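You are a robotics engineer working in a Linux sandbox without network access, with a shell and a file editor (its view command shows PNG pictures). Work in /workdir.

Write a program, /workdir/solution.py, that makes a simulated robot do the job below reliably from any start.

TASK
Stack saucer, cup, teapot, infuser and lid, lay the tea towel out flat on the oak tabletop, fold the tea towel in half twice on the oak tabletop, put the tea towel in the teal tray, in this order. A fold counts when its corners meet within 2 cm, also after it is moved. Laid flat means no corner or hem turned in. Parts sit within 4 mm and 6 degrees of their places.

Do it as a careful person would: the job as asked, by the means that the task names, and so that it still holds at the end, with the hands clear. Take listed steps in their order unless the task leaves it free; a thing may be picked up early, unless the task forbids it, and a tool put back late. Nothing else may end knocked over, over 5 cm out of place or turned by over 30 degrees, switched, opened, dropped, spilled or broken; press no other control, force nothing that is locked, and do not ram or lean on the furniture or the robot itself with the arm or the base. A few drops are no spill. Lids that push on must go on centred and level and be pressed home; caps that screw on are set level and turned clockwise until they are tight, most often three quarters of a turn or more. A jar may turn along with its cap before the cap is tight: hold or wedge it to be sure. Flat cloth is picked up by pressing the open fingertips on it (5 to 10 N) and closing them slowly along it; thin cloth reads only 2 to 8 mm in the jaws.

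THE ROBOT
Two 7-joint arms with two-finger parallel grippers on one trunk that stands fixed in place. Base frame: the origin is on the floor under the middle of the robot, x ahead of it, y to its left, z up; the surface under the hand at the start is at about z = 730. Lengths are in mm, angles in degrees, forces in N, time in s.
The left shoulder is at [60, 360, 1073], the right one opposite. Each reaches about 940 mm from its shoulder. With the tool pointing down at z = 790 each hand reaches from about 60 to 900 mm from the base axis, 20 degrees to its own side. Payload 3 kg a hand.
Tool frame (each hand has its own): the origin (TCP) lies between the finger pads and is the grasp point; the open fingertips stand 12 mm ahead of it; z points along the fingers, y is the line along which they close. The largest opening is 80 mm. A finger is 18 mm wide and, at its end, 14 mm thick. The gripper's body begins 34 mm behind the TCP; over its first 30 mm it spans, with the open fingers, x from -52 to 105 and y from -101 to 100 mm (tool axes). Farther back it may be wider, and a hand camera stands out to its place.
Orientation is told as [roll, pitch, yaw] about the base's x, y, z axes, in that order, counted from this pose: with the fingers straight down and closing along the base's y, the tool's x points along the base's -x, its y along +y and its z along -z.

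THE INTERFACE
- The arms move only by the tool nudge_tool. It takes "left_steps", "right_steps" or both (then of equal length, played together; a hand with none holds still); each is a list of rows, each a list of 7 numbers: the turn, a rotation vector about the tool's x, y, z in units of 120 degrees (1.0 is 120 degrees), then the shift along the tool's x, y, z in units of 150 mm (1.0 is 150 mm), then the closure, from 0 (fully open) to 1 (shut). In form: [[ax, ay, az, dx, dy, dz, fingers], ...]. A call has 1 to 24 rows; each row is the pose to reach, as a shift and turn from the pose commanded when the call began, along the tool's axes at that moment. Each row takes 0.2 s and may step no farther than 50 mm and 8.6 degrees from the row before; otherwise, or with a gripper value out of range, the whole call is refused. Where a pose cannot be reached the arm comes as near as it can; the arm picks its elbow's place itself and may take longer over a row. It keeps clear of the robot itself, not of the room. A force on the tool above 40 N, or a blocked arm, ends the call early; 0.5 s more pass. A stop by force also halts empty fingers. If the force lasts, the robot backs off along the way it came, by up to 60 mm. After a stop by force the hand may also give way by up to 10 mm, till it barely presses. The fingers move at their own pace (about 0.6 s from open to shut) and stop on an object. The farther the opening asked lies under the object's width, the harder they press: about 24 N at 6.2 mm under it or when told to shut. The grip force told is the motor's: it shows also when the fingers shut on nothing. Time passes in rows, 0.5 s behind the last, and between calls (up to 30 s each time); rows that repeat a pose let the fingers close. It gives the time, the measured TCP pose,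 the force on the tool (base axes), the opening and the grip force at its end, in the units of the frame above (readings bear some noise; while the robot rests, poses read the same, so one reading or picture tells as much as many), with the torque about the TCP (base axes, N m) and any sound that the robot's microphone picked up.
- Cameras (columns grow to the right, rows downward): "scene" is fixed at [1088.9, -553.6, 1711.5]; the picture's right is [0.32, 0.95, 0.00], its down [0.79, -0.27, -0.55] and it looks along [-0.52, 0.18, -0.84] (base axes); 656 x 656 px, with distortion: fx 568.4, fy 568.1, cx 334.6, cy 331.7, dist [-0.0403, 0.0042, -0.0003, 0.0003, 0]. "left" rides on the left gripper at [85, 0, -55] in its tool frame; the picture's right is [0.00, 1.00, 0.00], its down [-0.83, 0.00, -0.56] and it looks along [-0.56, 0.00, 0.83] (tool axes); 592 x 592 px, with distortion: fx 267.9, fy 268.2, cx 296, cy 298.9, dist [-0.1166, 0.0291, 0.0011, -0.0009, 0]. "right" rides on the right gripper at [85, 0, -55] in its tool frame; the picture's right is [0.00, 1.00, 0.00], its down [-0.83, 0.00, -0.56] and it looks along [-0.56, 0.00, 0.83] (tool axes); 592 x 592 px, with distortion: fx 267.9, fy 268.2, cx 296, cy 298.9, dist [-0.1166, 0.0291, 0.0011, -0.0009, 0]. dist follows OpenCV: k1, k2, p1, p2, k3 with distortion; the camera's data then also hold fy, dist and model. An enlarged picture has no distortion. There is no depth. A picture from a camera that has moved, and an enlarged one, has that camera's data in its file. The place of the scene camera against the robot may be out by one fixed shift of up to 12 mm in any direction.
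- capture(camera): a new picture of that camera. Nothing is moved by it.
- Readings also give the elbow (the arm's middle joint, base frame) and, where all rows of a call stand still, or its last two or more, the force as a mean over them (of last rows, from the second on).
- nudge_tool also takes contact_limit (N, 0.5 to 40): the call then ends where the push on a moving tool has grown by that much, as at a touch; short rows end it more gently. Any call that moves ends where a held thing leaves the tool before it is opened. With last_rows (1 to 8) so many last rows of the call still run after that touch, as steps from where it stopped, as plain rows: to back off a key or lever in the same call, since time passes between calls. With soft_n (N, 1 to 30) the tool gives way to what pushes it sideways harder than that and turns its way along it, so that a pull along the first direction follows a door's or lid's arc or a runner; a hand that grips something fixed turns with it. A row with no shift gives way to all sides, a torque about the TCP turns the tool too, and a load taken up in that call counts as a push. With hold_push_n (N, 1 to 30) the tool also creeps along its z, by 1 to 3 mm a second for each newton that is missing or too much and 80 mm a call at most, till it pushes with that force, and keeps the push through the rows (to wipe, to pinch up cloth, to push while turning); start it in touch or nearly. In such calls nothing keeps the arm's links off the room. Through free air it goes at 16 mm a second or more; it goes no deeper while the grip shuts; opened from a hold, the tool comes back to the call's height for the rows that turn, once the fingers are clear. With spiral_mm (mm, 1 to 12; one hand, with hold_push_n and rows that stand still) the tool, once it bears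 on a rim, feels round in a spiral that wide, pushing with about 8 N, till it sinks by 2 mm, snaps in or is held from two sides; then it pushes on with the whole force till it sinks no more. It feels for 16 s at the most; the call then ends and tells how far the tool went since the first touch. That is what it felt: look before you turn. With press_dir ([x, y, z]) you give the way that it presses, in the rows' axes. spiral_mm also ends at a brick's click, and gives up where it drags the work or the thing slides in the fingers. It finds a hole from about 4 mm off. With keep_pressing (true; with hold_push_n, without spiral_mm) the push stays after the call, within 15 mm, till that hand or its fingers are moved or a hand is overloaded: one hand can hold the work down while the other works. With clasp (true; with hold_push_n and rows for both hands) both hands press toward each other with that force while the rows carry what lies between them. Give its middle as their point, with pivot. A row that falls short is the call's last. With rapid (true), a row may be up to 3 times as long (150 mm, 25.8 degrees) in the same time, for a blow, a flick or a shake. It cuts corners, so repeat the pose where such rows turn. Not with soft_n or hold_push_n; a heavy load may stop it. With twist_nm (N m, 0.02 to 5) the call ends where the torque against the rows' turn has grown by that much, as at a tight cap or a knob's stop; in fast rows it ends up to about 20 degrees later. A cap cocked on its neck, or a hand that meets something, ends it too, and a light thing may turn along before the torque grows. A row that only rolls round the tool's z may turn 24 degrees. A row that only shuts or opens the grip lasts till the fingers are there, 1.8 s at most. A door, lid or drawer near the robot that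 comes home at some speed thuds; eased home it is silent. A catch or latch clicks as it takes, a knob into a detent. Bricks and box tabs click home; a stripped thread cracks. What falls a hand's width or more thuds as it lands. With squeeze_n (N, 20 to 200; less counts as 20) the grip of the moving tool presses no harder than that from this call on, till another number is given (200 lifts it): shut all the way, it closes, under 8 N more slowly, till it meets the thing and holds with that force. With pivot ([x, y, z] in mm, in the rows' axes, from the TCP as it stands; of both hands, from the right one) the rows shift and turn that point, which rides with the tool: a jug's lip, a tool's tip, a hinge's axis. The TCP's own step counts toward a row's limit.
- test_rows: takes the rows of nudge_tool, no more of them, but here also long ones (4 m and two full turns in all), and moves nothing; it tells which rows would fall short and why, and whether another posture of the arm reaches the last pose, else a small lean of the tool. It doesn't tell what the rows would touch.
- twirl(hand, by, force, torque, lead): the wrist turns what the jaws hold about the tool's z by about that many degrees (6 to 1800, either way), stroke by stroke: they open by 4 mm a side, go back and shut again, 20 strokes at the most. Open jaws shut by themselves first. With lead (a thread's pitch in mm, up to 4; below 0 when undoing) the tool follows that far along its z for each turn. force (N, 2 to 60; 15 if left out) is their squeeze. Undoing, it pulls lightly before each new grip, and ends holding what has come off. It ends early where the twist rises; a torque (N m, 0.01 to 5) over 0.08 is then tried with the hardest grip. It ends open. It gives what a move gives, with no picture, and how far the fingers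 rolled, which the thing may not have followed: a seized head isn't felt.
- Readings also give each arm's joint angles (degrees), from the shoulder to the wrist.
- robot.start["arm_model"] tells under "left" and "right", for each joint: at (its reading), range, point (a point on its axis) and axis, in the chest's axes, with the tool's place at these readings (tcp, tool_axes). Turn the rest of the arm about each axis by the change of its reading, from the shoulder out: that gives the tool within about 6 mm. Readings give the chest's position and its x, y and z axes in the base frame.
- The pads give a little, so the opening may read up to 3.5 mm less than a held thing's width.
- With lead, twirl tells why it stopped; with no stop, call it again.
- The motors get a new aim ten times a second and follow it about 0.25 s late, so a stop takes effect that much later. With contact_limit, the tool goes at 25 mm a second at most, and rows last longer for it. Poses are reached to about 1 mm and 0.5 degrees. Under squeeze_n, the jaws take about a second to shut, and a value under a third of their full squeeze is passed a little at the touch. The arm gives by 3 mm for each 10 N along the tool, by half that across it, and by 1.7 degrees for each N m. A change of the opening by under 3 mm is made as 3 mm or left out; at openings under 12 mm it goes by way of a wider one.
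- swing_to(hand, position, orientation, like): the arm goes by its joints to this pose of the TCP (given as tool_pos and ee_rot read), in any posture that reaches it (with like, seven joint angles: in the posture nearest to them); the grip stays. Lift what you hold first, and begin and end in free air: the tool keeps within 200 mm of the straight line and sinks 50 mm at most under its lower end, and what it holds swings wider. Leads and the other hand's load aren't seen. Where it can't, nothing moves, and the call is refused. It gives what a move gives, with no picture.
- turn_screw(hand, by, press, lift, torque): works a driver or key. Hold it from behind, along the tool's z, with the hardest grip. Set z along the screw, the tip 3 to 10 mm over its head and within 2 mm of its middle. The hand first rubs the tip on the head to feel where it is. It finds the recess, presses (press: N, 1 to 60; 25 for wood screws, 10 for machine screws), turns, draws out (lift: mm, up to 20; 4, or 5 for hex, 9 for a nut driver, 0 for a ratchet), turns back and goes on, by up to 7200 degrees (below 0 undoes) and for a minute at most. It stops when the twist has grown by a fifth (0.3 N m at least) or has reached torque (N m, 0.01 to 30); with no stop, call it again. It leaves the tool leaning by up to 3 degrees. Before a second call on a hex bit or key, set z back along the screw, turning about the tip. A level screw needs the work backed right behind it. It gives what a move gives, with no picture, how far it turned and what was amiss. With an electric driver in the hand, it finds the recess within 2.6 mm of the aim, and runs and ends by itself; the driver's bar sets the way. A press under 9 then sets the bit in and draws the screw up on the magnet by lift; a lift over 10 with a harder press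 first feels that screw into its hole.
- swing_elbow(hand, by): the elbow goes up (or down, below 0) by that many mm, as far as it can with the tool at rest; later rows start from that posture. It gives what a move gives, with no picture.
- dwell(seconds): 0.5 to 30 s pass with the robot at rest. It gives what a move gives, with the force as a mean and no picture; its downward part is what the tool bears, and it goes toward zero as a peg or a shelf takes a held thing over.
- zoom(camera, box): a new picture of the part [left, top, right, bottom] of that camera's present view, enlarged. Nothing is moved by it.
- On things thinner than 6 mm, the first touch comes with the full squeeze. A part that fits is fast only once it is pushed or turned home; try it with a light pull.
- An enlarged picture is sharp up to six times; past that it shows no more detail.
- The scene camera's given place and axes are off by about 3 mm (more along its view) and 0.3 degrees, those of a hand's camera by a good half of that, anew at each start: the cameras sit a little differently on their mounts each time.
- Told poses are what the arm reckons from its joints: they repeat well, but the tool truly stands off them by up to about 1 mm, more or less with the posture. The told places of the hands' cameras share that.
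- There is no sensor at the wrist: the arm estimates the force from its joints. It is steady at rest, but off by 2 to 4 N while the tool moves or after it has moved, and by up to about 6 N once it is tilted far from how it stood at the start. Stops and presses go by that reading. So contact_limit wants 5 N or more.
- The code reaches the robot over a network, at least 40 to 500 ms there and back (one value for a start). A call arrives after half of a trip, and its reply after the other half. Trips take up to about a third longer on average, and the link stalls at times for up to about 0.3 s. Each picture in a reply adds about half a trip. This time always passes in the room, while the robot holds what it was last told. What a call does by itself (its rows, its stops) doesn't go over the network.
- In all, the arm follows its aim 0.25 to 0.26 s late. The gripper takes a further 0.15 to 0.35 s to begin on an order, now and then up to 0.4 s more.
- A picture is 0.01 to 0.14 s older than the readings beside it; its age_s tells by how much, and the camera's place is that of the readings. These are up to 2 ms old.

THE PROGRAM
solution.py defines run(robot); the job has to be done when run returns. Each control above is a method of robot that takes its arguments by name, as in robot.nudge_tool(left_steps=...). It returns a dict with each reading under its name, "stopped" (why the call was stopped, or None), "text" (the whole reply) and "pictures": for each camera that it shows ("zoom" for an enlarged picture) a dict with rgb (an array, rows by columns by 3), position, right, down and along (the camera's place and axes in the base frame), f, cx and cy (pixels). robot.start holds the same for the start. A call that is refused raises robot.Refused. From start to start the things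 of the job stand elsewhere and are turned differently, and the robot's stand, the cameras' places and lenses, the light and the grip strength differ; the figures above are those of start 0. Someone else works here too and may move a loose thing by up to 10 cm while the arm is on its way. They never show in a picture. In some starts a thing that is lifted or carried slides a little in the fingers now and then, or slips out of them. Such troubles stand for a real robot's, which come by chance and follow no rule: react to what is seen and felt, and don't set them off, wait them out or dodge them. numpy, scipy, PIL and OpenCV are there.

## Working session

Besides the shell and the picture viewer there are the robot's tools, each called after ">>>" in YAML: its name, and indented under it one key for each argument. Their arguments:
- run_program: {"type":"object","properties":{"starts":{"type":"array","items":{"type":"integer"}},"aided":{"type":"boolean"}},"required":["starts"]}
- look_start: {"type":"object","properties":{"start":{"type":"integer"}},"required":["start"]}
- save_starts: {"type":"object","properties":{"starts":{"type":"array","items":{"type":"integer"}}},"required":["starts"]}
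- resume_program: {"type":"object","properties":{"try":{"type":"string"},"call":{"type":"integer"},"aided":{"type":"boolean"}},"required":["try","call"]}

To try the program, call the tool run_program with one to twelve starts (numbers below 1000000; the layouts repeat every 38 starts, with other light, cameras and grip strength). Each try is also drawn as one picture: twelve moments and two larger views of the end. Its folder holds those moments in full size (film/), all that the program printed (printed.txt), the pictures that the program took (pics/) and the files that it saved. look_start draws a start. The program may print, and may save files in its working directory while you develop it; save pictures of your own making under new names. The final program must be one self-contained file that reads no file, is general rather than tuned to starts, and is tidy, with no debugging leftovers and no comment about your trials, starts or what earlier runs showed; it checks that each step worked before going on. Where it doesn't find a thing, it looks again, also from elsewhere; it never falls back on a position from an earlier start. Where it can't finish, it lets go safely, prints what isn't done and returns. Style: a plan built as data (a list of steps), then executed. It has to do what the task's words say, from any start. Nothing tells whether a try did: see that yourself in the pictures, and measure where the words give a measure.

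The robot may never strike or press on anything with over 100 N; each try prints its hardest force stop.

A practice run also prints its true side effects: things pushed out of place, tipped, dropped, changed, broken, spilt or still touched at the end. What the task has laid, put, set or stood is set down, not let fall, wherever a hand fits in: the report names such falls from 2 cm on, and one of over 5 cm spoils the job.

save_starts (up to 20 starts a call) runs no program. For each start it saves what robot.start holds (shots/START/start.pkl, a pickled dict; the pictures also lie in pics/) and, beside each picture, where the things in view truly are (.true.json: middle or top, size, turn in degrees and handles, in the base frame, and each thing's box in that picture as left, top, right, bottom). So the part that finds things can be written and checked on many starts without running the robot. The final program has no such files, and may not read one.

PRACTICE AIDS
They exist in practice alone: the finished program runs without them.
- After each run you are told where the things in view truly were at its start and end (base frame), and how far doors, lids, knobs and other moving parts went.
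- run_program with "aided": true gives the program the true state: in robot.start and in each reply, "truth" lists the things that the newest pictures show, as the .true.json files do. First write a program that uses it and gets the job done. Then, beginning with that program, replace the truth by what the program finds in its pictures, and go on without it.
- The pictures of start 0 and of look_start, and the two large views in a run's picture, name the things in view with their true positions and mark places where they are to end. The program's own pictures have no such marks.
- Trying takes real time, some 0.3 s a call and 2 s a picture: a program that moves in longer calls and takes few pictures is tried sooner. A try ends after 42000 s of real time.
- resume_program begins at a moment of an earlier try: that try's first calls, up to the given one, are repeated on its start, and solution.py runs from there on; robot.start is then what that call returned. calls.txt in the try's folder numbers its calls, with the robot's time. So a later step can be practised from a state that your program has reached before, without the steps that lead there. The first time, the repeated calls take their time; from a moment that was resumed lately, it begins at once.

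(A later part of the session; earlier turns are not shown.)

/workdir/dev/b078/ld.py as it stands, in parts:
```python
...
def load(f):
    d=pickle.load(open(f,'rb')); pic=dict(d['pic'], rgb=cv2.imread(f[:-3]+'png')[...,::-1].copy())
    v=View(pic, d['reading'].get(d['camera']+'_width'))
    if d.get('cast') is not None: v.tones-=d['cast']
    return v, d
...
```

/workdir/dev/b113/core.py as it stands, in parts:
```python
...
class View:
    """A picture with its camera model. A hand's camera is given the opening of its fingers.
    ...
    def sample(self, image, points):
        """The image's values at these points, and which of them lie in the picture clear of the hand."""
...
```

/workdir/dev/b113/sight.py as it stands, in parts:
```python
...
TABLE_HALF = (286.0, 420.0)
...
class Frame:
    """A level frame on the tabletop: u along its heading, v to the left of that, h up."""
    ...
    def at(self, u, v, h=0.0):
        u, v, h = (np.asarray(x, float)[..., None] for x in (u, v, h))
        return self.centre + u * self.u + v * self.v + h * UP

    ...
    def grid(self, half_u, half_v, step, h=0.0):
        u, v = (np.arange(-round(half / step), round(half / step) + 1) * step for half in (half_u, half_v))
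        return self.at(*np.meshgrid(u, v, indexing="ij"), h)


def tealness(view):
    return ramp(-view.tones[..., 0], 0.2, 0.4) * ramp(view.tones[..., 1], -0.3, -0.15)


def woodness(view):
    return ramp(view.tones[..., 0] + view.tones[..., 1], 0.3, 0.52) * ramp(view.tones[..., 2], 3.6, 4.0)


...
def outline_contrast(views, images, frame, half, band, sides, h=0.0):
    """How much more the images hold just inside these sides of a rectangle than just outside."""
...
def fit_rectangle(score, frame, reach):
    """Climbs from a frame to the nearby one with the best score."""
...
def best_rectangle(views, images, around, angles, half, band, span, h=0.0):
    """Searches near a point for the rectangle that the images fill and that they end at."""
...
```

```bash
cd /workdir; cat dev/main.py dev/dbg.py dev/poses.py dev/hooks.py dev/x61.py dev/dev_main.py; cat dev/sight.py
```

```text
# ---------------------------------------------------------------- the plan

@dataclass
class Step:
    """What is to be done, by which action, how often it may be tried, and how many steps to go back if it fails."""
    what: str
    action: object
    tries: int
    back: int = 0


PLAN = [
    Step("find the table and the things on it", survey, 2),
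    Step("stand the cup on the saucer", partial(stack, part=CUP, base=SAUCER), 4),
    Step("stand the teapot on the cup", partial(stack, part=TEAPOT, base=CUP), 4),
    Step("put the infuser in the teapot", partial(stack, part=INFUSER, base=TEAPOT), 4),
    Step("put the lid on the infuser", partial(stack, part=LID, base=INFUSER), 4),
    Step("find where the teal tray leaves room", see_tray, 1),
    Step("lay the tea towel out flat", lay_flat, 16),
    Step("fold the tea towel in half", fold_across, 5, back=1),
    Step("fold the tea towel in half again", fold_again, 4, back=2),
    Step("put the tea towel in the teal tray", put_away, 3, back=3),
]


def leave(job):
    """Sets down whatever the hands still hold and takes them clear."""
    for action in (set_down_cloth, lambda job: job.park("left"), lambda job: job.park("right")):
        try:
            action(job)
        except (Failed, job.rig.robot.Refused) as failure:
            print("While leaving:", failure)


def run(robot):
    job, index, tries = Job(robot), 0, [0] * len(PLAN)
    begin(job)
    while index < len(PLAN) and tries[index] < PLAN[index].tries and go_on(job, PLAN[index]):
        step = PLAN[index]
        tries[index] += 1
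        try:
            step.action(job)
            index = again(job, index + 1, tries)
        except Exception as failure:
            note('FAILED', step.what, failure, job.rig.reading['time_s']); crash(failure)
            job.failures.append(failure)
            if isinstance(failure, Lost):
                break
            index -= step.back
    leave(job)
    for step in PLAN[index:]:
        print("Not done:", step.what)


# ---- development only
import os, pickle, re, sys
START = int(re.search(r'start(\d+)', os.getcwd()).group(1)) if re.search(r'start(\d+)', os.getcwd()) else -1
LOG = open('log.txt', 'a', buffering=1) if START >= 0 else sys.stdout
TRUTH = {}
JOB = []
NCALL = [0]
def log(*a): print(*a, file=LOG)
def r1(v): return np.round(np.asarray(v, float), 1).tolist()
STD = ('time_s', 'left_', 'right_', 'chest', 'left joints', 'right joints')
_call = Rig.call
def _logged(self, control, **kw):
    t = time.time()
    if not TRUTH:
        for th in self.robot.start.get('truth') or []: TRUTH[th['name']] = th
    rep = _call(self, control, **kw); NCALL[0] += 1
    for th in rep.get('truth') or []: TRUTH[th['name']] = th
    s = '#%d %s' % (NCALL[0], control)
    if control in ('nudge_tool', 'swing_to', 'dwell'):
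        for h in HANDS:
            if h+'_steps' in kw or kw.get('hand') == h:
                s += ' %s[%d] %s %s F%s w%.1f/%.0f' % (h[0].upper(), len(kw.get(h+'_steps', [])), rep[h+'_tool_pos'], rep[h+'_ee_rot'], rep.get(h+'_mean force', rep[h+'_wrist_force']), rep[h+'_width'], rep[h+'_finger_force'])
                if len(kw.get(h+'_steps', [])) > 6 or control == 'swing_to': s += ' q' + str(np.round(rep[h+'_joint angles']).astype(int).tolist()).replace(' ', '')
        s += ' t=%s' % rep['time_s']
    else: s += ' %s' % kw.get('camera', '')
    if control == 'test_rows' and not any('would fall' in k for k in rep): return rep
    if control in ('capture', 'zoom'):
        pic = list(rep['pictures'].values())[0]
        os.makedirs('shots', exist_ok=True)
        cv2.imwrite('shots/%03d.png' % NCALL[0], np.asarray(pic['rgb'])[..., ::-1])
        pickle.dump(dict(pic={k: v for k, v in pic.items() if k != 'rgb'}, truth=dict(TRUTH), camera=kw['camera'], control=control,
                         cast=self.cast.get(kw['camera']), reading={k: v for k, v in self.reading.items() if k not in ('pictures', 'text', 'truth', 'arm_model')}), open('shots/%03d.pkl' % NCALL[0], 'wb'))
    extra = [l for l in rep.get('text', '').split('\n') if l and not l.startswith(STD)] if control not in ('capture', 'zoom') else []
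    log(s, 'real=%.0f' % (time.time()-t), ('STOP ' + str(rep['stopped'])) if rep.get('stopped') else '', *[e for e in extra if e != rep.get('stopped')])
    return rep
Rig.call = _logged
def truth(rig, name):
    if not TRUTH:
        for th in rig.robot.start.get('truth') or []: TRUTH[th['name']] = th
    return TRUTH[name]
def corners(rig, say=True):
    t = truth(rig, 'tea towel'); C = np.array(t['own_corners'])
    if say: log('   towel', C.astype(int).tolist(), t['lies_open'], t['top_z'], 'sides', [int(norm(C[i]-C[(i+1) % 4])) for i in range(4)])
    return C

NAMES = dict(saucer='blue-rimmed saucer', cup='wide teacup', teapot='little teapot', infuser='tea infuser', lid='teapot lid')
def fmt(a):
    if isinstance(a, Part):
        t = TRUTH.get(NAMES[a.name])
        if not t: return a.name
        c = np.array(t['centre'], float)-(14*bearing(t['yaw']) if a is CUP else 0)
        return '%s[true %s y%d t%d]' % (a.name, r1(c), t['yaw'], t['tilt'])
    if isinstance(a, Placing): return 'foot%s tilt%s h%.0f' % (r1(a.foot), r1(np.degrees(a.axis[:2])), a.handle)
    if isinstance(a, Frame): return 'frame%s %.1f' % (r1(a.centre[:2]), a.angle)
    if isinstance(a, View): return ''
    if isinstance(a, Outline): return 'outline(%.0f%% sure %.2f)' % (a.area/TOWEL.prod()*100, a.sure.mean())
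    if isinstance(a, str) and a == 'towel':
        t = TRUTH.get('tea towel')
        if not t or not JOB or not JOB[0].table: return a
        return 'TRUE%s %s' % (str([np.round(JOB[0].table.local(c)).astype(int).tolist() for c in t['own_corners']]).replace(' ', ''), t['lies_open'])
    if isinstance(a, str) and a == 'low' and 'tea towel' in TRUTH:
        C = np.array(TRUTH['tea towel']['own_corners']); i = np.argsort(C[:, 2]); return 'LOW%d%s next+%d' % (i[0], str(C[i[0]].astype(int).tolist()).replace(' ', ''), C[i[1], 2] - C[i[0], 2])
    if isinstance(a, str) and a == 'held' and 'tea towel' in TRUTH:
        C = np.array(TRUTH['tea towel']['own_corners']); rig = JOB[0].rig
        return ' '.join('%s:c%d@%d' % (h[0], np.argmin(norm(C - rig.pose(h)[0])), norm(C - rig.pose(h)[0]).min()) for h in HANDS) + ' sides' + str([int(norm(C[i] - C[(i + 1) % 4])) for i in range(4)]).replace(' ', '')
    if isinstance(a, (float, np.floating)): return '%.2f' % a
    if isinstance(a, np.ndarray): return str(r1(a))
    if isinstance(a, (tuple, list)): return '(' + ' '.join(fmt(x) for x in a) + ')'
    return str(a)
def note(*a): log('   >', *[fmt(x) for x in a])
POSES = {0: ([561.0, -400.0], 0.0, [493.0, -701.0], -2.0), 1: ([711.0, -50.0], 0.0, [643.0, -353.0], -1.0), 2: ([644.0, 78.0], 45.0, [783.0, -198.0], 47.0), 3: ([611.0, -50.0], 0.0, [537.0, -345.0], -3.0), 4: ([611.0, -400.0], 0.0, [490.0, -695.0], -5.0), 5: ([611.0, -400.0], 0.0, [543.0, -700.0], 1.0), 6: ([611.0, -50.0], 0.0, [524.0, -345.0], 5.0), 7: ([661.0, 0.0], 0.0, [622.0, -304.0], -3.0), 8: ([561.0, -400.0], 0.0, [475.0, -712.0], 0.0), 9: ([680.0, 43.0], 45.0, [825.0, -234.0], 46.0), 10: ([644.0, 149.0], 45.0, [824.0, -87.0], 46.0), 11: ([711.0, -50.0], 0.0, [607.0, -350.0], 1.0), 12: ([680.0, 114.0], 45.0, [817.0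, -166.0], 43.0), 13: ([680.0, 43.0], 45.0, [823.0, -226.0], 47.0), 14: ([680.0, 43.0], 45.0, [812.0, -248.0], 42.0), 15: ([611.0, -50.0], 0.0, [533.0, -353.0], -3.0), 16: ([611.0, -50.0], 0.0, [519.0, -351.0], 0.0), 17: ([661.0, 0.0], 0.0, [623.0, -301.0], -2.0), 18: ([680.0, 43.0], 45.0, [851.0, -217.0], 45.0), 19: ([611.0, -50.0], 0.0, [524.0, -347.0], -5.0), 20: ([680.0, 114.0], 45.0, [836.0, -144.0], 42.0), 21: ([611.0, -50.0], 0.0, [521.0, -358.0], -2.0), 22: ([680.0, 43.0], 45.0, [845.0, -197.0], 46.0), 23: ([680.0, 43.0], 45.0, [839.0, -238.0], 45.0), 24: ([680.0, 43.0], 45.0, [853.0, -209.0], 47.0), 25: ([611.0, -50.0], 0.0, [498.0, -354.0], -1.0), 26: ([511.0, -50.0], 0.0, [436.0, -351.0], 0.0), 27: ([511.0, -50.0], 0.0, [438.0, -351.0], 1.0), 28: ([661.0, 0.0], 0.0, [580.0, -306.0], -3.0), 29: ([644.0, 78.0], 45.0, [803.0, -178.0], 40.0), 30: ([680.0, 43.0], 45.0, [847.0, -207.0], 40.0), 31: ([680.0, 43.0], 45.0, [829.0, -221.0], 45.0), 32: ([511.0, -350.0], 0.0, [416.0, -652.0], 4.0), 33: ([661.0, 0.0], 0.0, [557.0, -295.0], -6.0), 34: ([644.0, 78.0], 45.0, [787.0, -205.0], 49.0), 35: ([611.0, -50.0], 0.0, [560.0, -340.0], -3.0), 36: ([680.0, 43.0], 45.0, [845.0, -198.0], 46.0), 37: ([680.0, 43.0], 45.0, [828.0, -227.0], 40.0)}

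def setup(job):
    c, a, b, ba = POSES[START % 38]; job.table = tb = Frame((*c, 0), a)
    job.tray = Frame((*b, 0), ba) if b else Frame(tb.at(-80, -300), a)
    job.tea_tray = Frame(tb.at(-71, 278), tb.angle); z = 4.
    for p in PARTS: job.placings[p] = Placing(tb.at(-176, 230, z), UP, tb.angle); z += p.seat
    job.placings[SAUCER] = Placing(tb.at(-176, 230, 4.), UP); job.towel = tb.at(-80, -20)
def true_outline(job):
    C = np.array(truth(job.rig, 'tea towel')['own_corners'], float); o = Outline.__new__(Outline)
    if np.cross(C[1] - C[0], C[2] - C[1])[2] < 0: C = C[::-1]
    o.rim = np.vstack([np.linspace(C[i], C[(i + 1) % 4], int(norm(C[i] - C[(i + 1) % 4]) / 2), endpoint=False) for i in range(4)]); o.middle = C.mean(0)
    return o
def miss(job, what, angle=None):
    C = np.array(truth(job.rig, 'tea towel')['own_corners'], float)
    if START >= 0 and 'scene' in job.rig.robot.start['pictures'] and 'Mock' not in str(type(job.rig.robot)):
        x, y = np.clip(View(job.rig.robot.start['pictures']['scene']).project(np.array(truth(job.rig, 'tea towel')['centre'], float)), 85, 570)
        job.rig.call('zoom', camera='scene', box=[int(x - 80), int(y - 80), int(x + 80), int(y + 80)])
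    if angle is None: angle = job.table.angle if job.crease is None else job.crease
    L = Frame(C.mean(0), angle).local(C); f = lambda v: str(np.round(v).astype(int).tolist()).replace(' ', '')
    D = [norm(C[i] - C[j]) for i, j in ((0, 3), (1, 2), (0, 1), (3, 2), (0, 2), (1, 3))]
    log('   > MISS', what, f(L), 'f1', f(D[:2]), 'max', int(max(D)), 'top', int(truth(job.rig, 'tea towel').get('top_z', 0) - 730), 'w', [job.rig.width(h) for h in HANDS if job.holds(h)], 't', job.rig.reading['time_s'])

WALL = time.time()
CAP = [46, 58]
CYCLE = [0]
LOOP = True
def begin(job): JOB.append(job); vary()
def go_on(job, step):
    note('STEP', step.what, job.rig.reading['time_s'], int(time.time() - WALL))
    return time.time() - WALL < CAP[step.action is not lay_flat] * 60
def study(job): pass
def jaw(job, hand):
    if 'Mock' not in str(type(job.rig.robot)):
        p, axes = job.rig.pose(hand); job.rig.zoom(hand, p + axes[:, 2] * 4.0 + axes[:, 0] * 10.0, 34.0); note('JAW', NCALL[0])
def crash(failure):
    if not isinstance(failure, Failed):
        import traceback; log(traceback.format_exc())
def vary(): pass
def variants(*a): pass
def again(job, index, tries):
    if index == len(PLAN) and LOOP and START >= 0:
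        note('DONE', job.rig.reading['time_s']); CYCLE[0] += 1; vary(); tries[:] = [0] * len(PLAN)
        return [step.action for step in PLAN].index(lay_flat)
    return index

def variants(job, lay, path, tilt, span):
    way = SECOND_FOLD
    if path[0][0] != path[1][0]: return
    edge = path[0][0] - 32.0
    for name, p, t in (('low', way.over_edge(edge, 34.0), 12.0), ('high', way.over_edge(edge, 76.0), 48.0), ('std', path, tilt)):
        stages = [lay.stages(span, ((60.0, path[0][1] + 5.0),))[0]] + lay.stages(span, p)[:-1]
        legs = legs_through(job, stages, t * lay.side); posts = job.posts()
        if min(job.clearance(q, a, 20.0, posts) for row in job.rig.samples(legs, 60.0, 30.0)[1:] for q, a, _ in row.values()) > 8.0 and job.rig.shortfall(legs) < 30:
            convey(job, stages, 28.0, t * lay.side); miss(job, 'v_' + name, lay.onward())
_run = run
def run(robot):
    try: _run(robot)
    except Exception:
        import traceback; log(traceback.format_exc())
CAP[:] = [42, 54]

_run = run
def run(robot):
    try: _run(robot)
    except Exception:
        import traceback; log(traceback.format_exc())


# ---------------------------------------------------------------- table and tray

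TABLE_HALF = (286.0, 420.0)
TRAY_HALF = (125.0, 91.0)
TRAY_RIM = 35.0
TRAY_FLOOR = 4.0
TEA_TRAY_HALF = (175.0, 120.0)
TEA_TRAY_RIM = 14.0
OAK = np.array([0.25, 0.38])


class Frame:
    """A level frame on the tabletop: u along its heading, v to the left of that, h up."""

    def __init__(self, centre, angle):
        self.centre, self.angle = at_height(centre, TABLE_Z), float(angle)
        self.u, self.v = bearing(angle), bearing(angle + 90)

    def at(self, u, v, h=0.0):
        u, v, h = (np.asarray(x, float)[..., None] for x in (u, v, h))
        return self.centre + u * self.u + v * self.v + h * UP

    def local(self, points):
        return (np.asarray(points, float) - self.centre) @ np.array([self.u, self.v, UP]).T

    def outside(self, half, points):
        """How far points lie outside a rectangle of these half sizes round the frame's centre."""
        return (np.abs(self.local(points)[..., :2]) - half).max(-1)

    def grid(self, half_u, half_v, step, h=0.0):
        u, v = (np.arange(-round(half / step), round(half / step) + 1) * step for half in (half_u, half_v))
        return self.at(*np.meshgrid(u, v, indexing="ij"), h)


def tealness(view):
    return ramp(-view.tones[..., 0], 0.2, 0.4) * ramp(view.tones[..., 1], -0.3, -0.15)


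def woodness(view):
    return ramp(view.tones[..., 0] + view.tones[..., 1], 0.3, 0.52) * ramp(view.tones[..., 2], 3.6, 4.0)


def brownness(view):
    red, yellow, _ = np.moveaxis(view.tones, -1, 0)
    return ramp(red - 0.6 * yellow, 0.02, 0.1)


def colour_cast(view, table):
    """How far the tones of the tabletop in a picture lie from those of oak in white light."""
    tones, seen = view.sample(view.tones, table.grid(TABLE_HALF[0] - 30.0, 190.0, 8.0))
    tones = tones[seen & (tones[..., 0] > 0.0) & (np.abs(tones[..., 1] - 0.42) < 0.25), :2]
    return np.array([*(np.median(tones, 0) - OAK), 0.0], np.float32) if len(tones) > 200 else None


def pooled(views, images, points):
    """The mean of the images at these points over the views that show them, and how many do."""
    samples = [view.sample(image, points) for view, image in zip(views, images)]
    count = sum(seen.astype(float) for _, seen in samples)
    return sum(values * seen for values, seen in samples) / np.maximum(count, 1), count


def outline_contrast(views, images, frame, half, band, sides, h=0.0):
    """How much more the images hold just inside these sides of a rectangle than just outside."""
    along, depth = np.linspace(-0.85, 0.85, 40)[:, None], np.linspace(0.1, 1.0, 4)[None] * band
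    contrasts = []
    for axis, sign in sides:
        offsets = np.array([half[axis] - depth, half[axis] + depth]) * sign
        places = (offsets, along * half[1]) if axis == 0 else (along * half[0], offsets)
        values, count = pooled(views, images, frame.at(*np.broadcast_arrays(*places), h))
        contrasts.append(np.mean((values[0] - values[1]) * (count.min(0) > 0)))
    return np.array(contrasts)


def fit_rectangle(score, frame, reach):
    """Climbs from a frame to the nearby one with the best score."""
    def moved(x):
        return Frame(frame.at(x[0], x[1]), frame.angle + x[2] / 4)
    simplex = np.vstack([np.zeros(3), np.eye(3) * reach])
    best = optimize.minimize(lambda x: -score(moved(x)), np.zeros(3), method="Nelder-Mead",
                             options=dict(initial_simplex=simplex, xatol=0.2, fatol=1e-3))
    return moved(best.x)


def best_rectangle(views, images, around, angles, half, band, span, h=0.0):
    """Searches near a point for the rectangle that the images fill and that they end at."""
    step = band / 3
    u, v = (np.abs(np.arange(-round((x + band) / step), round((x + band) / step) + 1)) * step - x for x in half)
    outside = np.maximum(u[:, None], v[None])
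    kernel = (np.where(outside > 0, -1.0, np.where(outside > -band, 1.0, 0.05))).astype(np.float32)
    found = []
    for angle in angles:
        points = Frame(around, angle).grid(half[0] + span, half[1] + span, step, h)
        values, count = pooled(views, images, points)
        scores = cv2.filter2D(((values - 0.5) * (count > 0)).astype(np.float32), -1, kernel,
                              borderType=cv2.BORDER_CONSTANT)
        peak = np.unravel_index(np.argmax(scores), scores.shape)
        found.append((scores[peak], Frame(points[peak], angle)))
    return max(found, key=lambda pair: pair[0])[1]


def find_table(views):
    """The tabletop's frame, with u pointing away from the robot; None if its edges don't show."""
    images = [np.maximum(woodness(view), tealness(view)).astype(np.float32) for view in views]
    frame = best_rectangle(views, images, (600.0, 0.0, 0.0), np.arange(-75.0, 76.0, 3.0), TABLE_HALF, 30.0, 550.0)
    sides = [(0, -1), (1, -1), (1, 1)]
    for band in (25.0, 10.0):
        frame = fit_rectangle(lambda f: outline_contrast(views, images, f, TABLE_HALF, band, sides) @ [2, 1, 1],
                              frame, band / 2)
    near, right, left = outline_contrast(views, images, frame, TABLE_HALF, 25.0, sides)
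    return frame if near > 0.3 and max(right, left) > 0.3 else None


def find_tray(views, table, likeness, half, rim):
    """The frame of a tray's rim, with u along its length and away from the robot; None if it doesn't show."""
    images = [likeness(view).astype(np.float32) for view in views]
    points = table.grid(*TABLE_HALF, 8.0, rim / 2)
    amount = ndimage.uniform_filter(pooled(views, images, points)[0], int(half[1] / 4.5), mode="constant")
    if amount.max() < 0.3:
        return None
    middle = points[np.unravel_index(np.argmax(amount), amount.shape)]
    frame = best_rectangle(views, images, middle, table.angle + np.arange(-90.0, 90.0, 5.0), half, 18.0, 110.0, rim)
    sides = [(0, -1), (0, 1), (1, -1), (1, 1)]
    for band in (12.0, 4.0):
        frame = fit_rectangle(lambda f: outline_contrast(views, images, f, half, band, sides, rim).sum(),
                              frame, band / 2)
    return frame if np.sort(outline_contrast(views, images, frame, half, 12.0, sides, rim))[1] > 0.2 else None
```

```bash
cd /workdir; cat /tmp/seq.py | head -30; python /tmp/seq.py 116 | cut -c1-420; grep -n "boarding\|MISS scoop\|MISS slid\|MISS fold\|MISS tray\|pinch 18\|lifted" runs/116_start702/log.txt runs/116_start691/log.txt runs/116_start687/log.txt | cut -c1-230
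```

```text
import glob,re,sys
for f in sorted(sum([glob.glob('/workdir/runs/%s_*/log.txt'%r) for r in sys.argv[1:]],[])):
    s=f.split('/')[3][:12].replace('_start','/')+':'
    for l in open(f):
        m=re.search(r'> STEP (.*?) ([\d.]+) (\d+)$',l)
        if m:
            k={'lay the tea towel out flat':'L','fold the tea towel in half':'F1','fold the tea towel in half again':'F2','put the tea towel in the teal tray':'T'}.get(m[1])
            if k: s+=' | %s@%d'%(k,float(m[2]))
        m=re.search(r'> FAILED (.*) [\d.]+$',l)
        if m:
            w=m[1]
            for a in ('lay the tea towel out flat ','fold the tea towel in half again ','fold the tea towel in half ','put the tea towel in the teal tray '): w=w.replace(a,'')
            s+=' x('+w.replace('the towel','tw').replace('the ','')[:24]+')'
        m=re.search(r'MISS (fold|tray).* f1 (\S+) max (\d+)',l)
        if m: s+=' '+(m[2] if int(m[3])>250 else 'sp'+m[3])
        if '> DONE' in l: s+=' DONE'
        if 'Traceback' in l: s+=' CRASH'
    print(s)
116/684: | L@198 x(tw's next corner did not) | L@304 | F1@470 [5,6] | F2@533 sp31 | T@674 sp32 sp30 x(packet was not gripped) | L@755 x(hanging corner was not g) | L@807
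116/685: | L@223 | F1@392 [6,2] | F2@440 sp21 | T@603 sp21 sp20 x(packet was not gripped) | L@698 x(hanging corner was not g) | L@785
116/687: | L@204 | F1@396 [9,6] | F2@459 sp14 | T@550 sp19 sp40 sp40 DONE | L@640 | F1@818 [2,5] | F2@868 x(tw's middle line was not) | L@1176
116/688: x(find table and things on) x(find table and things on)
116/689: x(put infuser in teapot in) | L@230 x(a corner or hem of tw is) | L@437 x(tw was not gripped by bo) | L@494 x(tw was not gripped by bo) | L@548 x(a corner or hem of tw is) | L@693 | F1@833 [54,146] x(tw's edges do not meet) | L@921
116/691: | L@184 | F1@427 [7,5] | F2@472 sp12 | T@669 sp34 sp34 x(packet was not gripped) | L@747
116/693: | L@185 x(hanging corner was not g) | L@237 | F1@412 [5,2] | F2@455 sp21 | T@603 sp26 sp26 x(packet was not gripped) | L@673 x(hanging corner was not g) | L@789
116/696: x(stand teapot on cup teap) x(put lid on infuser lid d) | L@326 x(a corner or hem of tw is) | L@501 | F1@621 [6,11] | F2@671 sp54 x(tw's edges do not meet) | L@795 x(hanging corner was not g) | L@884
116/699: x(put infuser in teapot in) | L@217 | F1@374 [5,24] | F2@430 sp32 x(tw's edges do not meet) | L@520 x(tw did not open on table) | L@774
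116/702: | L@214 | F1@385 [6,4] | F2@434 sp7 | T@524 sp54 sp54 x(tw's edges do not meet) | L@584 | F1@724 [6,4] | F2@780 x(tw's middle line was not) | L@1029
116/710: x(stand cup on saucer cup ) | L@219 | F1@402 [5,4] | F2@450 sp21 | T@514 sp20 sp20 x(packet was not gripped) | L@610 x(tw did not hang open) | L@768
116/716: | L@194 | F1@386 [7,7] | F2@449 sp28 x(tw's edges do not meet) | L@527 | F1@717 [27,12] | F2@778 sp122 x(tw's edges do not meet) | L@918
runs/116_start702/log.txt:326:   > pinch 18.00 ((3.20 0.90) (3.20 0.90)) TRUE[[97,92,5],[104,-186,3],[-259,-185,1],[-257,90,1]] 0.92
runs/116_start702/log.txt:344:   > MISS fold [[-1,139,2],[5,-139,1],[2,-138,2],[-6,137,4]] f1 [6,4] max 277 top 12 w [] t 434.6
runs/116_start702/log.txt:406:   > MISS fold [[1,-3,6],[-1,1,3],[-2,2,1],[2,0,7]] f1 [3,2] max 7 top 23 w [] t 524.9
runs/116_start702/log.txt:412:   > boarding 30.37 0.53 [-10.6, 231.0, 0.0] 95.00
runs/116_start702/log.txt:426:   > MISS slid [[-1,-3,6],[-1,1,3],[-1,2,1],[2,0,8]] f1 [4,2] max 7 top 23 w [] t 550.4
runs/116_start702/log.txt:437:   > pinch 18.00 ((3.50 36.20)) TRUE[[-161,-18,6],[-158,-19,3],[-158,-19,1],[-132,-19,6]] 0.23
runs/116_start702/log.txt:439:   > MISS scoop [[-1,-9,6],[0,-5,3],[0,-5,1],[0,20,6]] f1 [29,2] max 29 top 44 w [3.5] t 569.3
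runs/116_start702/log.txt:441:   > lifted 3.40 35.60
runs/116_start702/log.txt:456:   > MISS tray [[-3,-14,11],[-2,-11,6],[4,-14,5],[1,40,11]] f1 [55,6] max 54 top 38 w [] t 584.4
runs/116_start702/log.txt:459:   > MISS fold [[-3,-14,11],[-2,-11,6],[4,-14,5],[1,40,11]] f1 [55,6] max 54 top 38 w [] t 584.4
runs/116_start702/log.txt:573:   > pinch 18.00 ((3.00 1.70) (3.20 1.90)) TRUE[[-260,-188,1],[-261,88,1],[97,90,1],[102,-187,1]] 0.92
runs/116_start702/log.txt:591:   > MISS fold [[2,-138,2],[-7,139,3],[-4,138,1],[9,-139,1]] f1 [6,4] max 277 top 13 w [] t 780.0
runs/116_start691/log.txt:386:   > pinch 18.00 ((3.50 0.40) (3.50 0.90)) TRUE[[-251,-193,5],[-259,83,1],[103,95,1],[110,-181,1]] 0.92
runs/116_start691/log.txt:404:   > MISS fold [[-2,-139,6],[-1,136,1],[3,139,1],[1,-136,1]] f1 [7,5] max 278 top 12 w [] t 472.5
runs/116_start691/log.txt:518:   > MISS fold [[6,-1,1],[0,-1,6],[-6,1,3],[0,0,2]] f1 [6,7] max 12 top 19 w [] t 669.4
runs/116_start691/log.txt:523:   > boarding 33.67 0.53 [6.7, 281.0, 0.0] 92.51
runs/116_start691/log.txt:539:   > MISS slid [[6,-1,1],[0,0,6],[-6,1,3],[-1,0,2]] f1 [7,7] max 12 top 19 w [] t 696.8
runs/116_start691/log.txt:550:   > pinch 18.00 ((5.40 4.70)) TRUE[[-121,-15,1],[-85,-9,6],[-118,-3,5],[-120,-8,2]] 0.25
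runs/116_start691/log.txt:552:   > MISS scoop [[7,-10,1],[-2,26,6],[-5,-7,5],[0,-9,2]] f1 [7,34] max 36 top 30 w [5.4] t 717.2
runs/116_start691/log.txt:562:   > MISS fold [[6,-9,1],[-2,24,6],[-5,-7,4],[0,-8,2]] f1 [6,31] max 34 top 23 w [] t 725.2
runs/116_start691/log.txt:563:   > boarding 0.15 0.53 [0.7, 226.7, 0.0] -0.23
runs/116_start691/log.txt:573:   > pinch 18.00 ((5.40 3.60)) TRUE[[-121,-26,1],[-86,-20,6],[-118,-14,4],[-119,-19,2]] 0.23
runs/116_start691/log.txt:575:   > MISS scoop [[7,-10,1],[-1,25,6],[-5,-7,4],[0,-8,2]] f1 [7,33] max 35 top 38 w [5.4] t 738.7
runs/116_start691/log.txt:585:   > MISS fold [[7,-9,1],[-2,23,6],[-4,-7,4],[0,-8,2]] f1 [7,30] max 34 top 27 w [] t 747.0
runs/116_start687/log.txt:341:   > pinch 18.00 ((3.00 2.20) (3.20 0.60)) TRUE[[87,106,3],[110,-168,1],[-247,-185,1],[-269,88,1]] 0.92
runs/116_start687/log.txt:360:   > MISS fold [[4,135,5],[-1,-140,1],[0,-134,3],[-3,139,8]] f1 [9,6] max 279 top 13 w [] t 459.0
runs/116_start687/log.txt:414:   > MISS fold [[-4,6,7],[-5,2,1],[7,-3,1],[2,-5,6]] f1 [12,13] max 14 top 20 w [] t 550.5
runs/116_start687/log.txt:419:   > boarding 35.92 0.53 [91.4, 236.8, 0.0] 92.62
runs/116_start687/log.txt:436:   > MISS slid [[-4,5,8],[-5,1,1],[7,-2,1],[1,-4,7]] f1 [10,13] max 15 top 18 w [] t 581.5
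runs/116_start687/log.txt:447:   > pinch 18.00 ((5.00 7.20)) TRUE[[-141,12,8],[-144,13,1],[-149,1,1],[-129,11,10]] 0.24
runs/116_start687/log.txt:449:   > MISS scoop [[-3,0,8],[-4,-3,1],[9,-8,1],[-2,12,10]] f1 [12,13] max 24 top 37 w [5.0] t 602.7
runs/116_start687/log.txt:459:   > MISS fold [[-2,2,8],[-3,-2,1],[9,-6,1],[-4,6,8]] f1 [4,13] max 19 top 20 w [] t 611.8
runs/116_start687/log.txt:460:   > boarding 1.01 0.53 [6.3, 228.9, 0.0] -1.31
runs/116_start687/log.txt:469:   > pinch 18.00 ((4.80 18.90)) TRUE[[-139,5,8],[-142,6,1],[-148,-7,1],[-117,9,7]] 0.23
runs/116_start687/log.txt:471:   > MISS scoop [[-2,-3,8],[-2,-6,1],[11,-11,1],[-7,19,7]] f1 [22,14] max 35 top 32 w [4.8] t 625.4
runs/116_start687/log.txt:473:   > lifted 5.50 8.40
runs/116_start687/log.txt:488:   > MISS tray [[-3,-2,11],[-3,-7,5],[13,-13,5],[-7,22,11]] f1 [24,17] max 40 top 27 w [] t 640.7
runs/116_start687/log.txt:491:   > MISS fold [[-3,-2,11],[-3,-7,5],[13,-13,5],[-7,22,11]] f1 [24,17] max 40 top 27 w [] t 640.7
runs/116_start687/log.txt:638:   > pinch 18.00 ((3.20 1.20) (3.20 0.60)) TRUE[[-257,-177,1],[-263,98,1],[93,103,1],[102,-173,3]] 0.91
runs/116_start687/log.txt:657:   > MISS fold [[-1,-137,2],[-2,139,2],[3,137,1],[1,-139,1]] f1 [2,5] max 277 top 11 w [] t 868.3
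```

```bash
cd /workdir; cat runs/116_start688/log.txt | cut -c1-200 | head -40; ls runs/116_start688/shots runs/116_start688/pics | head -50; ls shots | tr '\n' ' '
```

```text
   > STEP find the table and the things on it 0.00 0
#2 nudge_tool L[19] [285.2, 627.6, 1089.5] [-0.1, 0.1, 50.2] F[1.1, -1.8, 0.1] w80.0/0 q[-14,-43,-31,149,-22,71,20] R[19] [284.1, -628.1, 1090.1] [0.1, 0.1, -50.1] F[-0.7, -1.0, -0.2] w80.0/0 q[-46,-3
#3 capture scene real=3 
#5 nudge_tool R[14] [586.8, -250.6, 1072.4] [-0.2, 17.2, -0.3] F[0.3, -2.2, -1.4] w80.0/0 q[-13,10,26,105,0,83,13] t=10.4 real=3 
#6 capture right real=2 
#8 nudge_tool R[14] [284.5, -628.5, 1090.0] [0.0, -0.2, -50.2] F[-1.3, 0.8, 0.2] w80.0/0 q[-46,-37,-4,151,-3,66,2] t=15.2 real=5 
#10 nudge_tool L[14] [587.7, 249.6, 1072.6] [-0.1, 16.8, 0.0] F[1.3, -1.4, -0.3] w80.0/0 q[19,9,-9,105,4,83,9] t=19.4 real=3 
#11 capture left real=5 
   > FAILED find the table and the things on it the table was not found 19.40
   > STEP find the table and the things on it 19.40 29
#13 nudge_tool L[14] [285.4, 627.9, 1089.8] [0.0, -0.1, 50.1] F[1.1, -0.9, 0.3] w80.0/0 q[-14,-43,-31,150,-22,71,20] t=26.0 real=3 
#14 capture scene real=3 
#16 nudge_tool R[14] [587.6, -250.3, 1072.4] [0.1, 17.1, 0.1] F[-1.9, -1.0, -2.5] w80.0/0 q[-14,10,27,105,0,83,13] t=31.0 real=3 
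#17 capture right real=1 
#19 nudge_tool R[14] [283.8, -628.3, 1089.7] [0.0, 0.1, -50.2] F[-1.2, 0.5, -0.2] w80.0/0 q[-46,-37,-4,150,-3,66,2] t=36.0 real=3 
#21 nudge_tool L[14] [587.2, 249.6, 1072.3] [0.2, 17.0, 0.1] F[1.4, -2.2, 0.8] w80.0/0 q[20,9,-10,105,4,83,9] t=40.3 real=3 
#22 capture left real=2 
   > FAILED find the table and the things on it the table was not found 40.30
#24 nudge_tool L[14] [285.5, 628.0, 1089.3] [0.0, 0.0, 50.1] F[1.3, 0.3, 0.0] w80.0/0 q[-14,-43,-32,150,-22,71,20] t=46.1 real=3 
runs/116_start688/pics:
000_left.json
000_left.png
000_right.json
000_right.png
000_scene.json
000_scene.png
004_scene.json
004_scene.png
007_right.json
007_right.png
014_left.json
014_left.png
018_scene.json
018_scene.png
021_right.json
021_right.png
028_left.json
028_left.png

runs/116_start688/shots:
003.pkl
003.png
006.pkl
006.png
011.pkl
011.png
014.pkl
014.png
017.pkl
017.png
022.pkl
022.png
0 1 10 11 12 13 14 15 16 17 18 19 2 20 21 22 23 24 25 26 27 28 29 3 30 31 32 33 34 35 36 37 38 39 4 5 6 7 8 9 
```

```bash
cd /workdir; cat dev/ld.py | head -40; cat > /tmp/tb.py <<'E'
import sys,pickle,json,cv2,numpy as np
exec(open('/workdir/dev/core.py').read()+open('/workdir/dev/sight.py').read())
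def ld(p,gap):
    d=json.load(open(p+'.json')); d['rgb']=cv2.imread(p+'.png')[...,::-1]
    return View(d,gap)
R='/workdir/runs/116_start688/pics/'
print(json.load(open(R+'000_scene.json')))
ims=[cv2.resize(cv2.imread(R+n+'.png'),(400,400)) for n in ('000_scene','004_scene','007_right','014_left')]
vs=[ld(R+n,None if 'scene' in n else 80) for n in ('000_scene','004_scene','007_right','014_left')]
ws=[cv2.cvtColor(cv2.resize((np.maximum(woodness(v),tealness(v))*255).astype(np.uint8),(400,400)),cv2.COLOR_GRAY2BGR) for v in vs]
cv2.imwrite('/workdir/view/b.png',np.vstack([np.hstack(ims),np.hstack(ws)]))
E
python /tmp/tb.py
```

```text
import sys, pickle, glob, json, os
_src=''.join(open('/workdir/dev/%s.py'%m).read() for m in ('core','sight','tea','job','stack','cloth','towel') if os.path.exists('/workdir/dev/%s.py'%m))
def note(*a): pass
exec(compile(_src,'lib','exec'))
def load(f):
    d=pickle.load(open(f,'rb')); pic=dict(d['pic'], rgb=cv2.imread(f[:-3]+'png')[...,::-1].copy())
    v=View(pic, d['reading'].get(d['camera']+'_width'))
    if d.get('cast') is not None: v.tones-=d['cast']
    return v, d
def shot(run, n): return load(glob.glob('/workdir/runs/%s/shots/%03d.pkl'%(run,n))[0])
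def sample(view, P):
    v,seen=view.sample(view.rgb,P); return (v*np.where(seen,1,0.4)[...,None]).astype(np.uint8)
def start(n):
    s=pickle.load(open('/workdir/shots/%d/start.pkl'%n,'rb')); T={}
    for c in ('scene','left','right'):
        d=json.load(open('/workdir/shots/%d/pics/000_%s.true.json'%(n,c)))
        for t in (d if isinstance(d,list) else d['things']): T[t['name']]=t
    return s,T
def save(im,name='a'): cv2.imwrite('/workdir/view/%s.png'%name,np.ascontiguousarray(im)[...,::-1])
def tile(ims,cols):
    ims=list(ims); ims+=[np.zeros_like(ims[0])]*(-len(ims)%cols)
    return np.vstack([np.hstack(ims[i:i+cols]) for i in range(0,len(ims),cols)])
def r1(v): return np.round(np.asarray(v, float), 1).tolist()
def overlay(v,part,pl,size=300):
    c=v.project(pl.at(part.height*0.6)); half=v.focal[0]/norm(pl.at(part.height*0.6)-v.origin)*(part.radius*1.25+12); k=size/2/half
    im=cv2.warpAffine(v.rgb,np.array([[k,0,size/2-k*c[0]],[0,k,size/2-k*c[1]]]),(size,size),flags=cv2.INTER_CUBIC)
    S=spokes(pl.axis,48)
    for r,h,w,wt,lo,hi in part.rims:
        P=pl.at(h)+S*r; s=v.origin-P; e=np.degrees(np.arctan2(s@pl.axis,(s*S).sum(-1)))
        for p in (v.project(P)[(e>lo)&(e<hi)]-c)*k+size/2: cv2.circle(im,(int(p[0]*8),int(p[1]*8)),6,(255,0,0),-1,cv2.LINE_AA,3)
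    return im
NAMES=dict(saucer='blue-rimmed saucer',cup='wide teacup',teapot='little teapot',infuser='tea infuser',lid='teapot lid')
def true_placing(T,part):
    t=T[NAMES[part.name]]; c=np.array(t['centre'],float)
    if part is CUP: c-=14*bearing(t['yaw'])
    return Placing(c-UP*part.height/2,UP,t['yaw'])
{'position': [932.1, -1072.1, 1543.8], 'right': [0.831, 0.5563, 0.0], 'down': [0.4105, -0.6131, -0.6749], 'along': [-0.3755, 0.5608, -0.7379], 'f': 527.1, 'cx': 334.6, 'cy': 331.7, 'fy': 526.8, 'dist': [-0.0403, 0.0042, -0.0003, 0.0003, 0], 'model': 'radial', 'age_s': 0.08}
```

View /workdir/view/b.png

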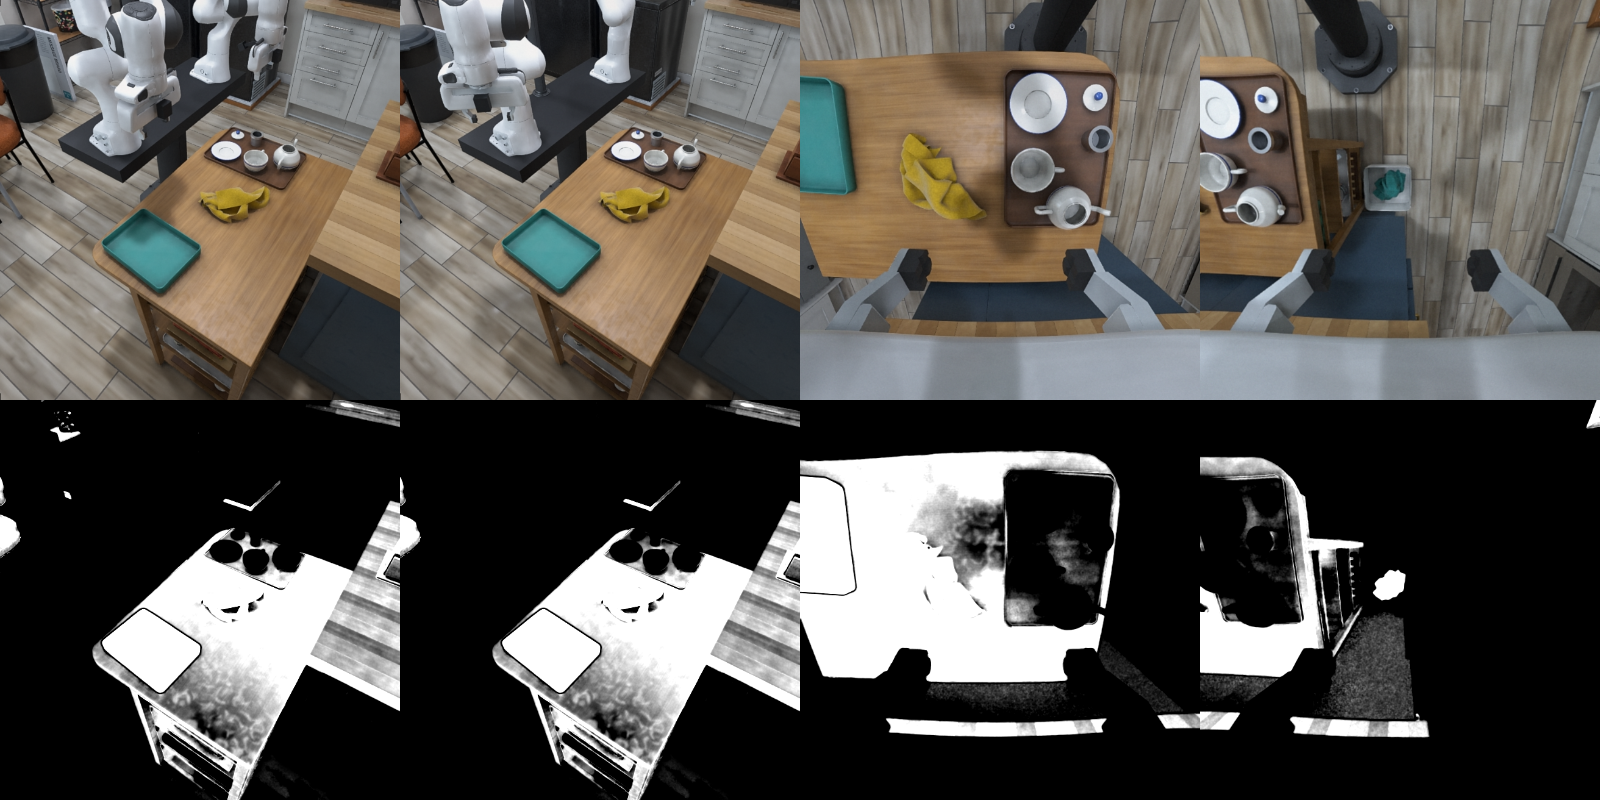

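```bash
cd /workdir; cat > /tmp/tb.py <<'E'
import sys,pickle,json,cv2,numpy as np
exec(open('/workdir/dev/core.py').read()+open('/workdir/dev/sight.py').read())
def ld(p,gap):
    d=json.load(open(p+'.json')); d['rgb']=cv2.imread(p+'.png')[...,::-1]
    return View(d,gap)
R='/workdir/runs/116_start688/pics/'
names=('000_scene','000_left','000_right','004_scene','007_right','014_left')
vs=[ld(R+n,None if 'scene' in n else 80) for n in names]
for views in (vs[:3],vs):
    images = [np.maximum(woodness(view), tealness(view)).astype(np.float32) for view in views]
    frame = best_rectangle(views, images, (600.0, 0.0, 0.0), np.arange(-75.0, 76.0, 3.0), TABLE_HALF, 30.0, 550.0)
    print(frame.centre,frame.angle)
    sides = [(0, -1), (1, -1), (1, 1)]
    for band in (25.0, 10.0):
        frame = fit_rectangle(lambda f: outline_contrast(views, images, f, TABLE_HALF, band, sides) @ [2, 1, 1], frame, band / 2)
        print(frame.centre,frame.angle,outline_contrast(views, images, frame, TABLE_HALF, 25.0, sides))
T=Frame((611,-400,0),0)
for v in vs:
    for nm,P in (('oak',T.at(100,0)),('far',T.at(200,-300)),('tray',T.at(-20,180)),('floor',T.at(-400,-300)),('floor2',T.at(0,-520))):
        t,s=v.sample(v.tones,P+T.grid(8,8,2)-T.centre)
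        if s.all(): print(nm,np.round(t.mean((0,1)),2),end=' ')
    print()
E
python /tmp/tb.py; ls -d runs/*_start* | wc -l
```

```text
[ 610. -410.  730.] 0.0
[ 611.39260088 -401.37940154  730.        ] -0.15551771618948343 [0.68426448 0.20652611 0.3016054 ]
[ 612.32024029 -400.26897128  730.        ] -0.22298288129063024 [0.67764059 0.18744003 0.29326922]
[ 610. -410.  730.] 0.0
[ 612.90068001 -401.49202749  730.        ] -0.4152783935769063 [0.68896303 0.1967479  0.26199271]
[ 613.00538198 -399.47718474  730.        ] -0.0848417110867048 [0.69483508 0.13669427 0.2225189 ]
oak [0.25 0.4  4.77] far [0.2  0.25 4.9 ] tray [0.16 0.12 3.72] floor [0.03 0.05 4.93] floor2 [0.04 0.06 4.71] 
oak [0.16 1.02 4.69] tray [-0.04 -0.02  5.17] 
oak [0.27 0.44 4.65] far [0.26 0.42 4.69] tray [0.24 0.17 3.66] floor2 [0.06 0.08 4.64] 
oak [0.25 0.39 4.81] far [0.2  0.25 4.93] tray [0.16 0.12 3.73] floor [0.03 0.04 4.94] floor2 [0.05 0.06 4.65] 
oak [0.25 0.39 4.72] far [0.26 0.42 4.69] tray [0.01 0.   4.74] 
tray [-0.04 -0.02  5.25] 
304
```

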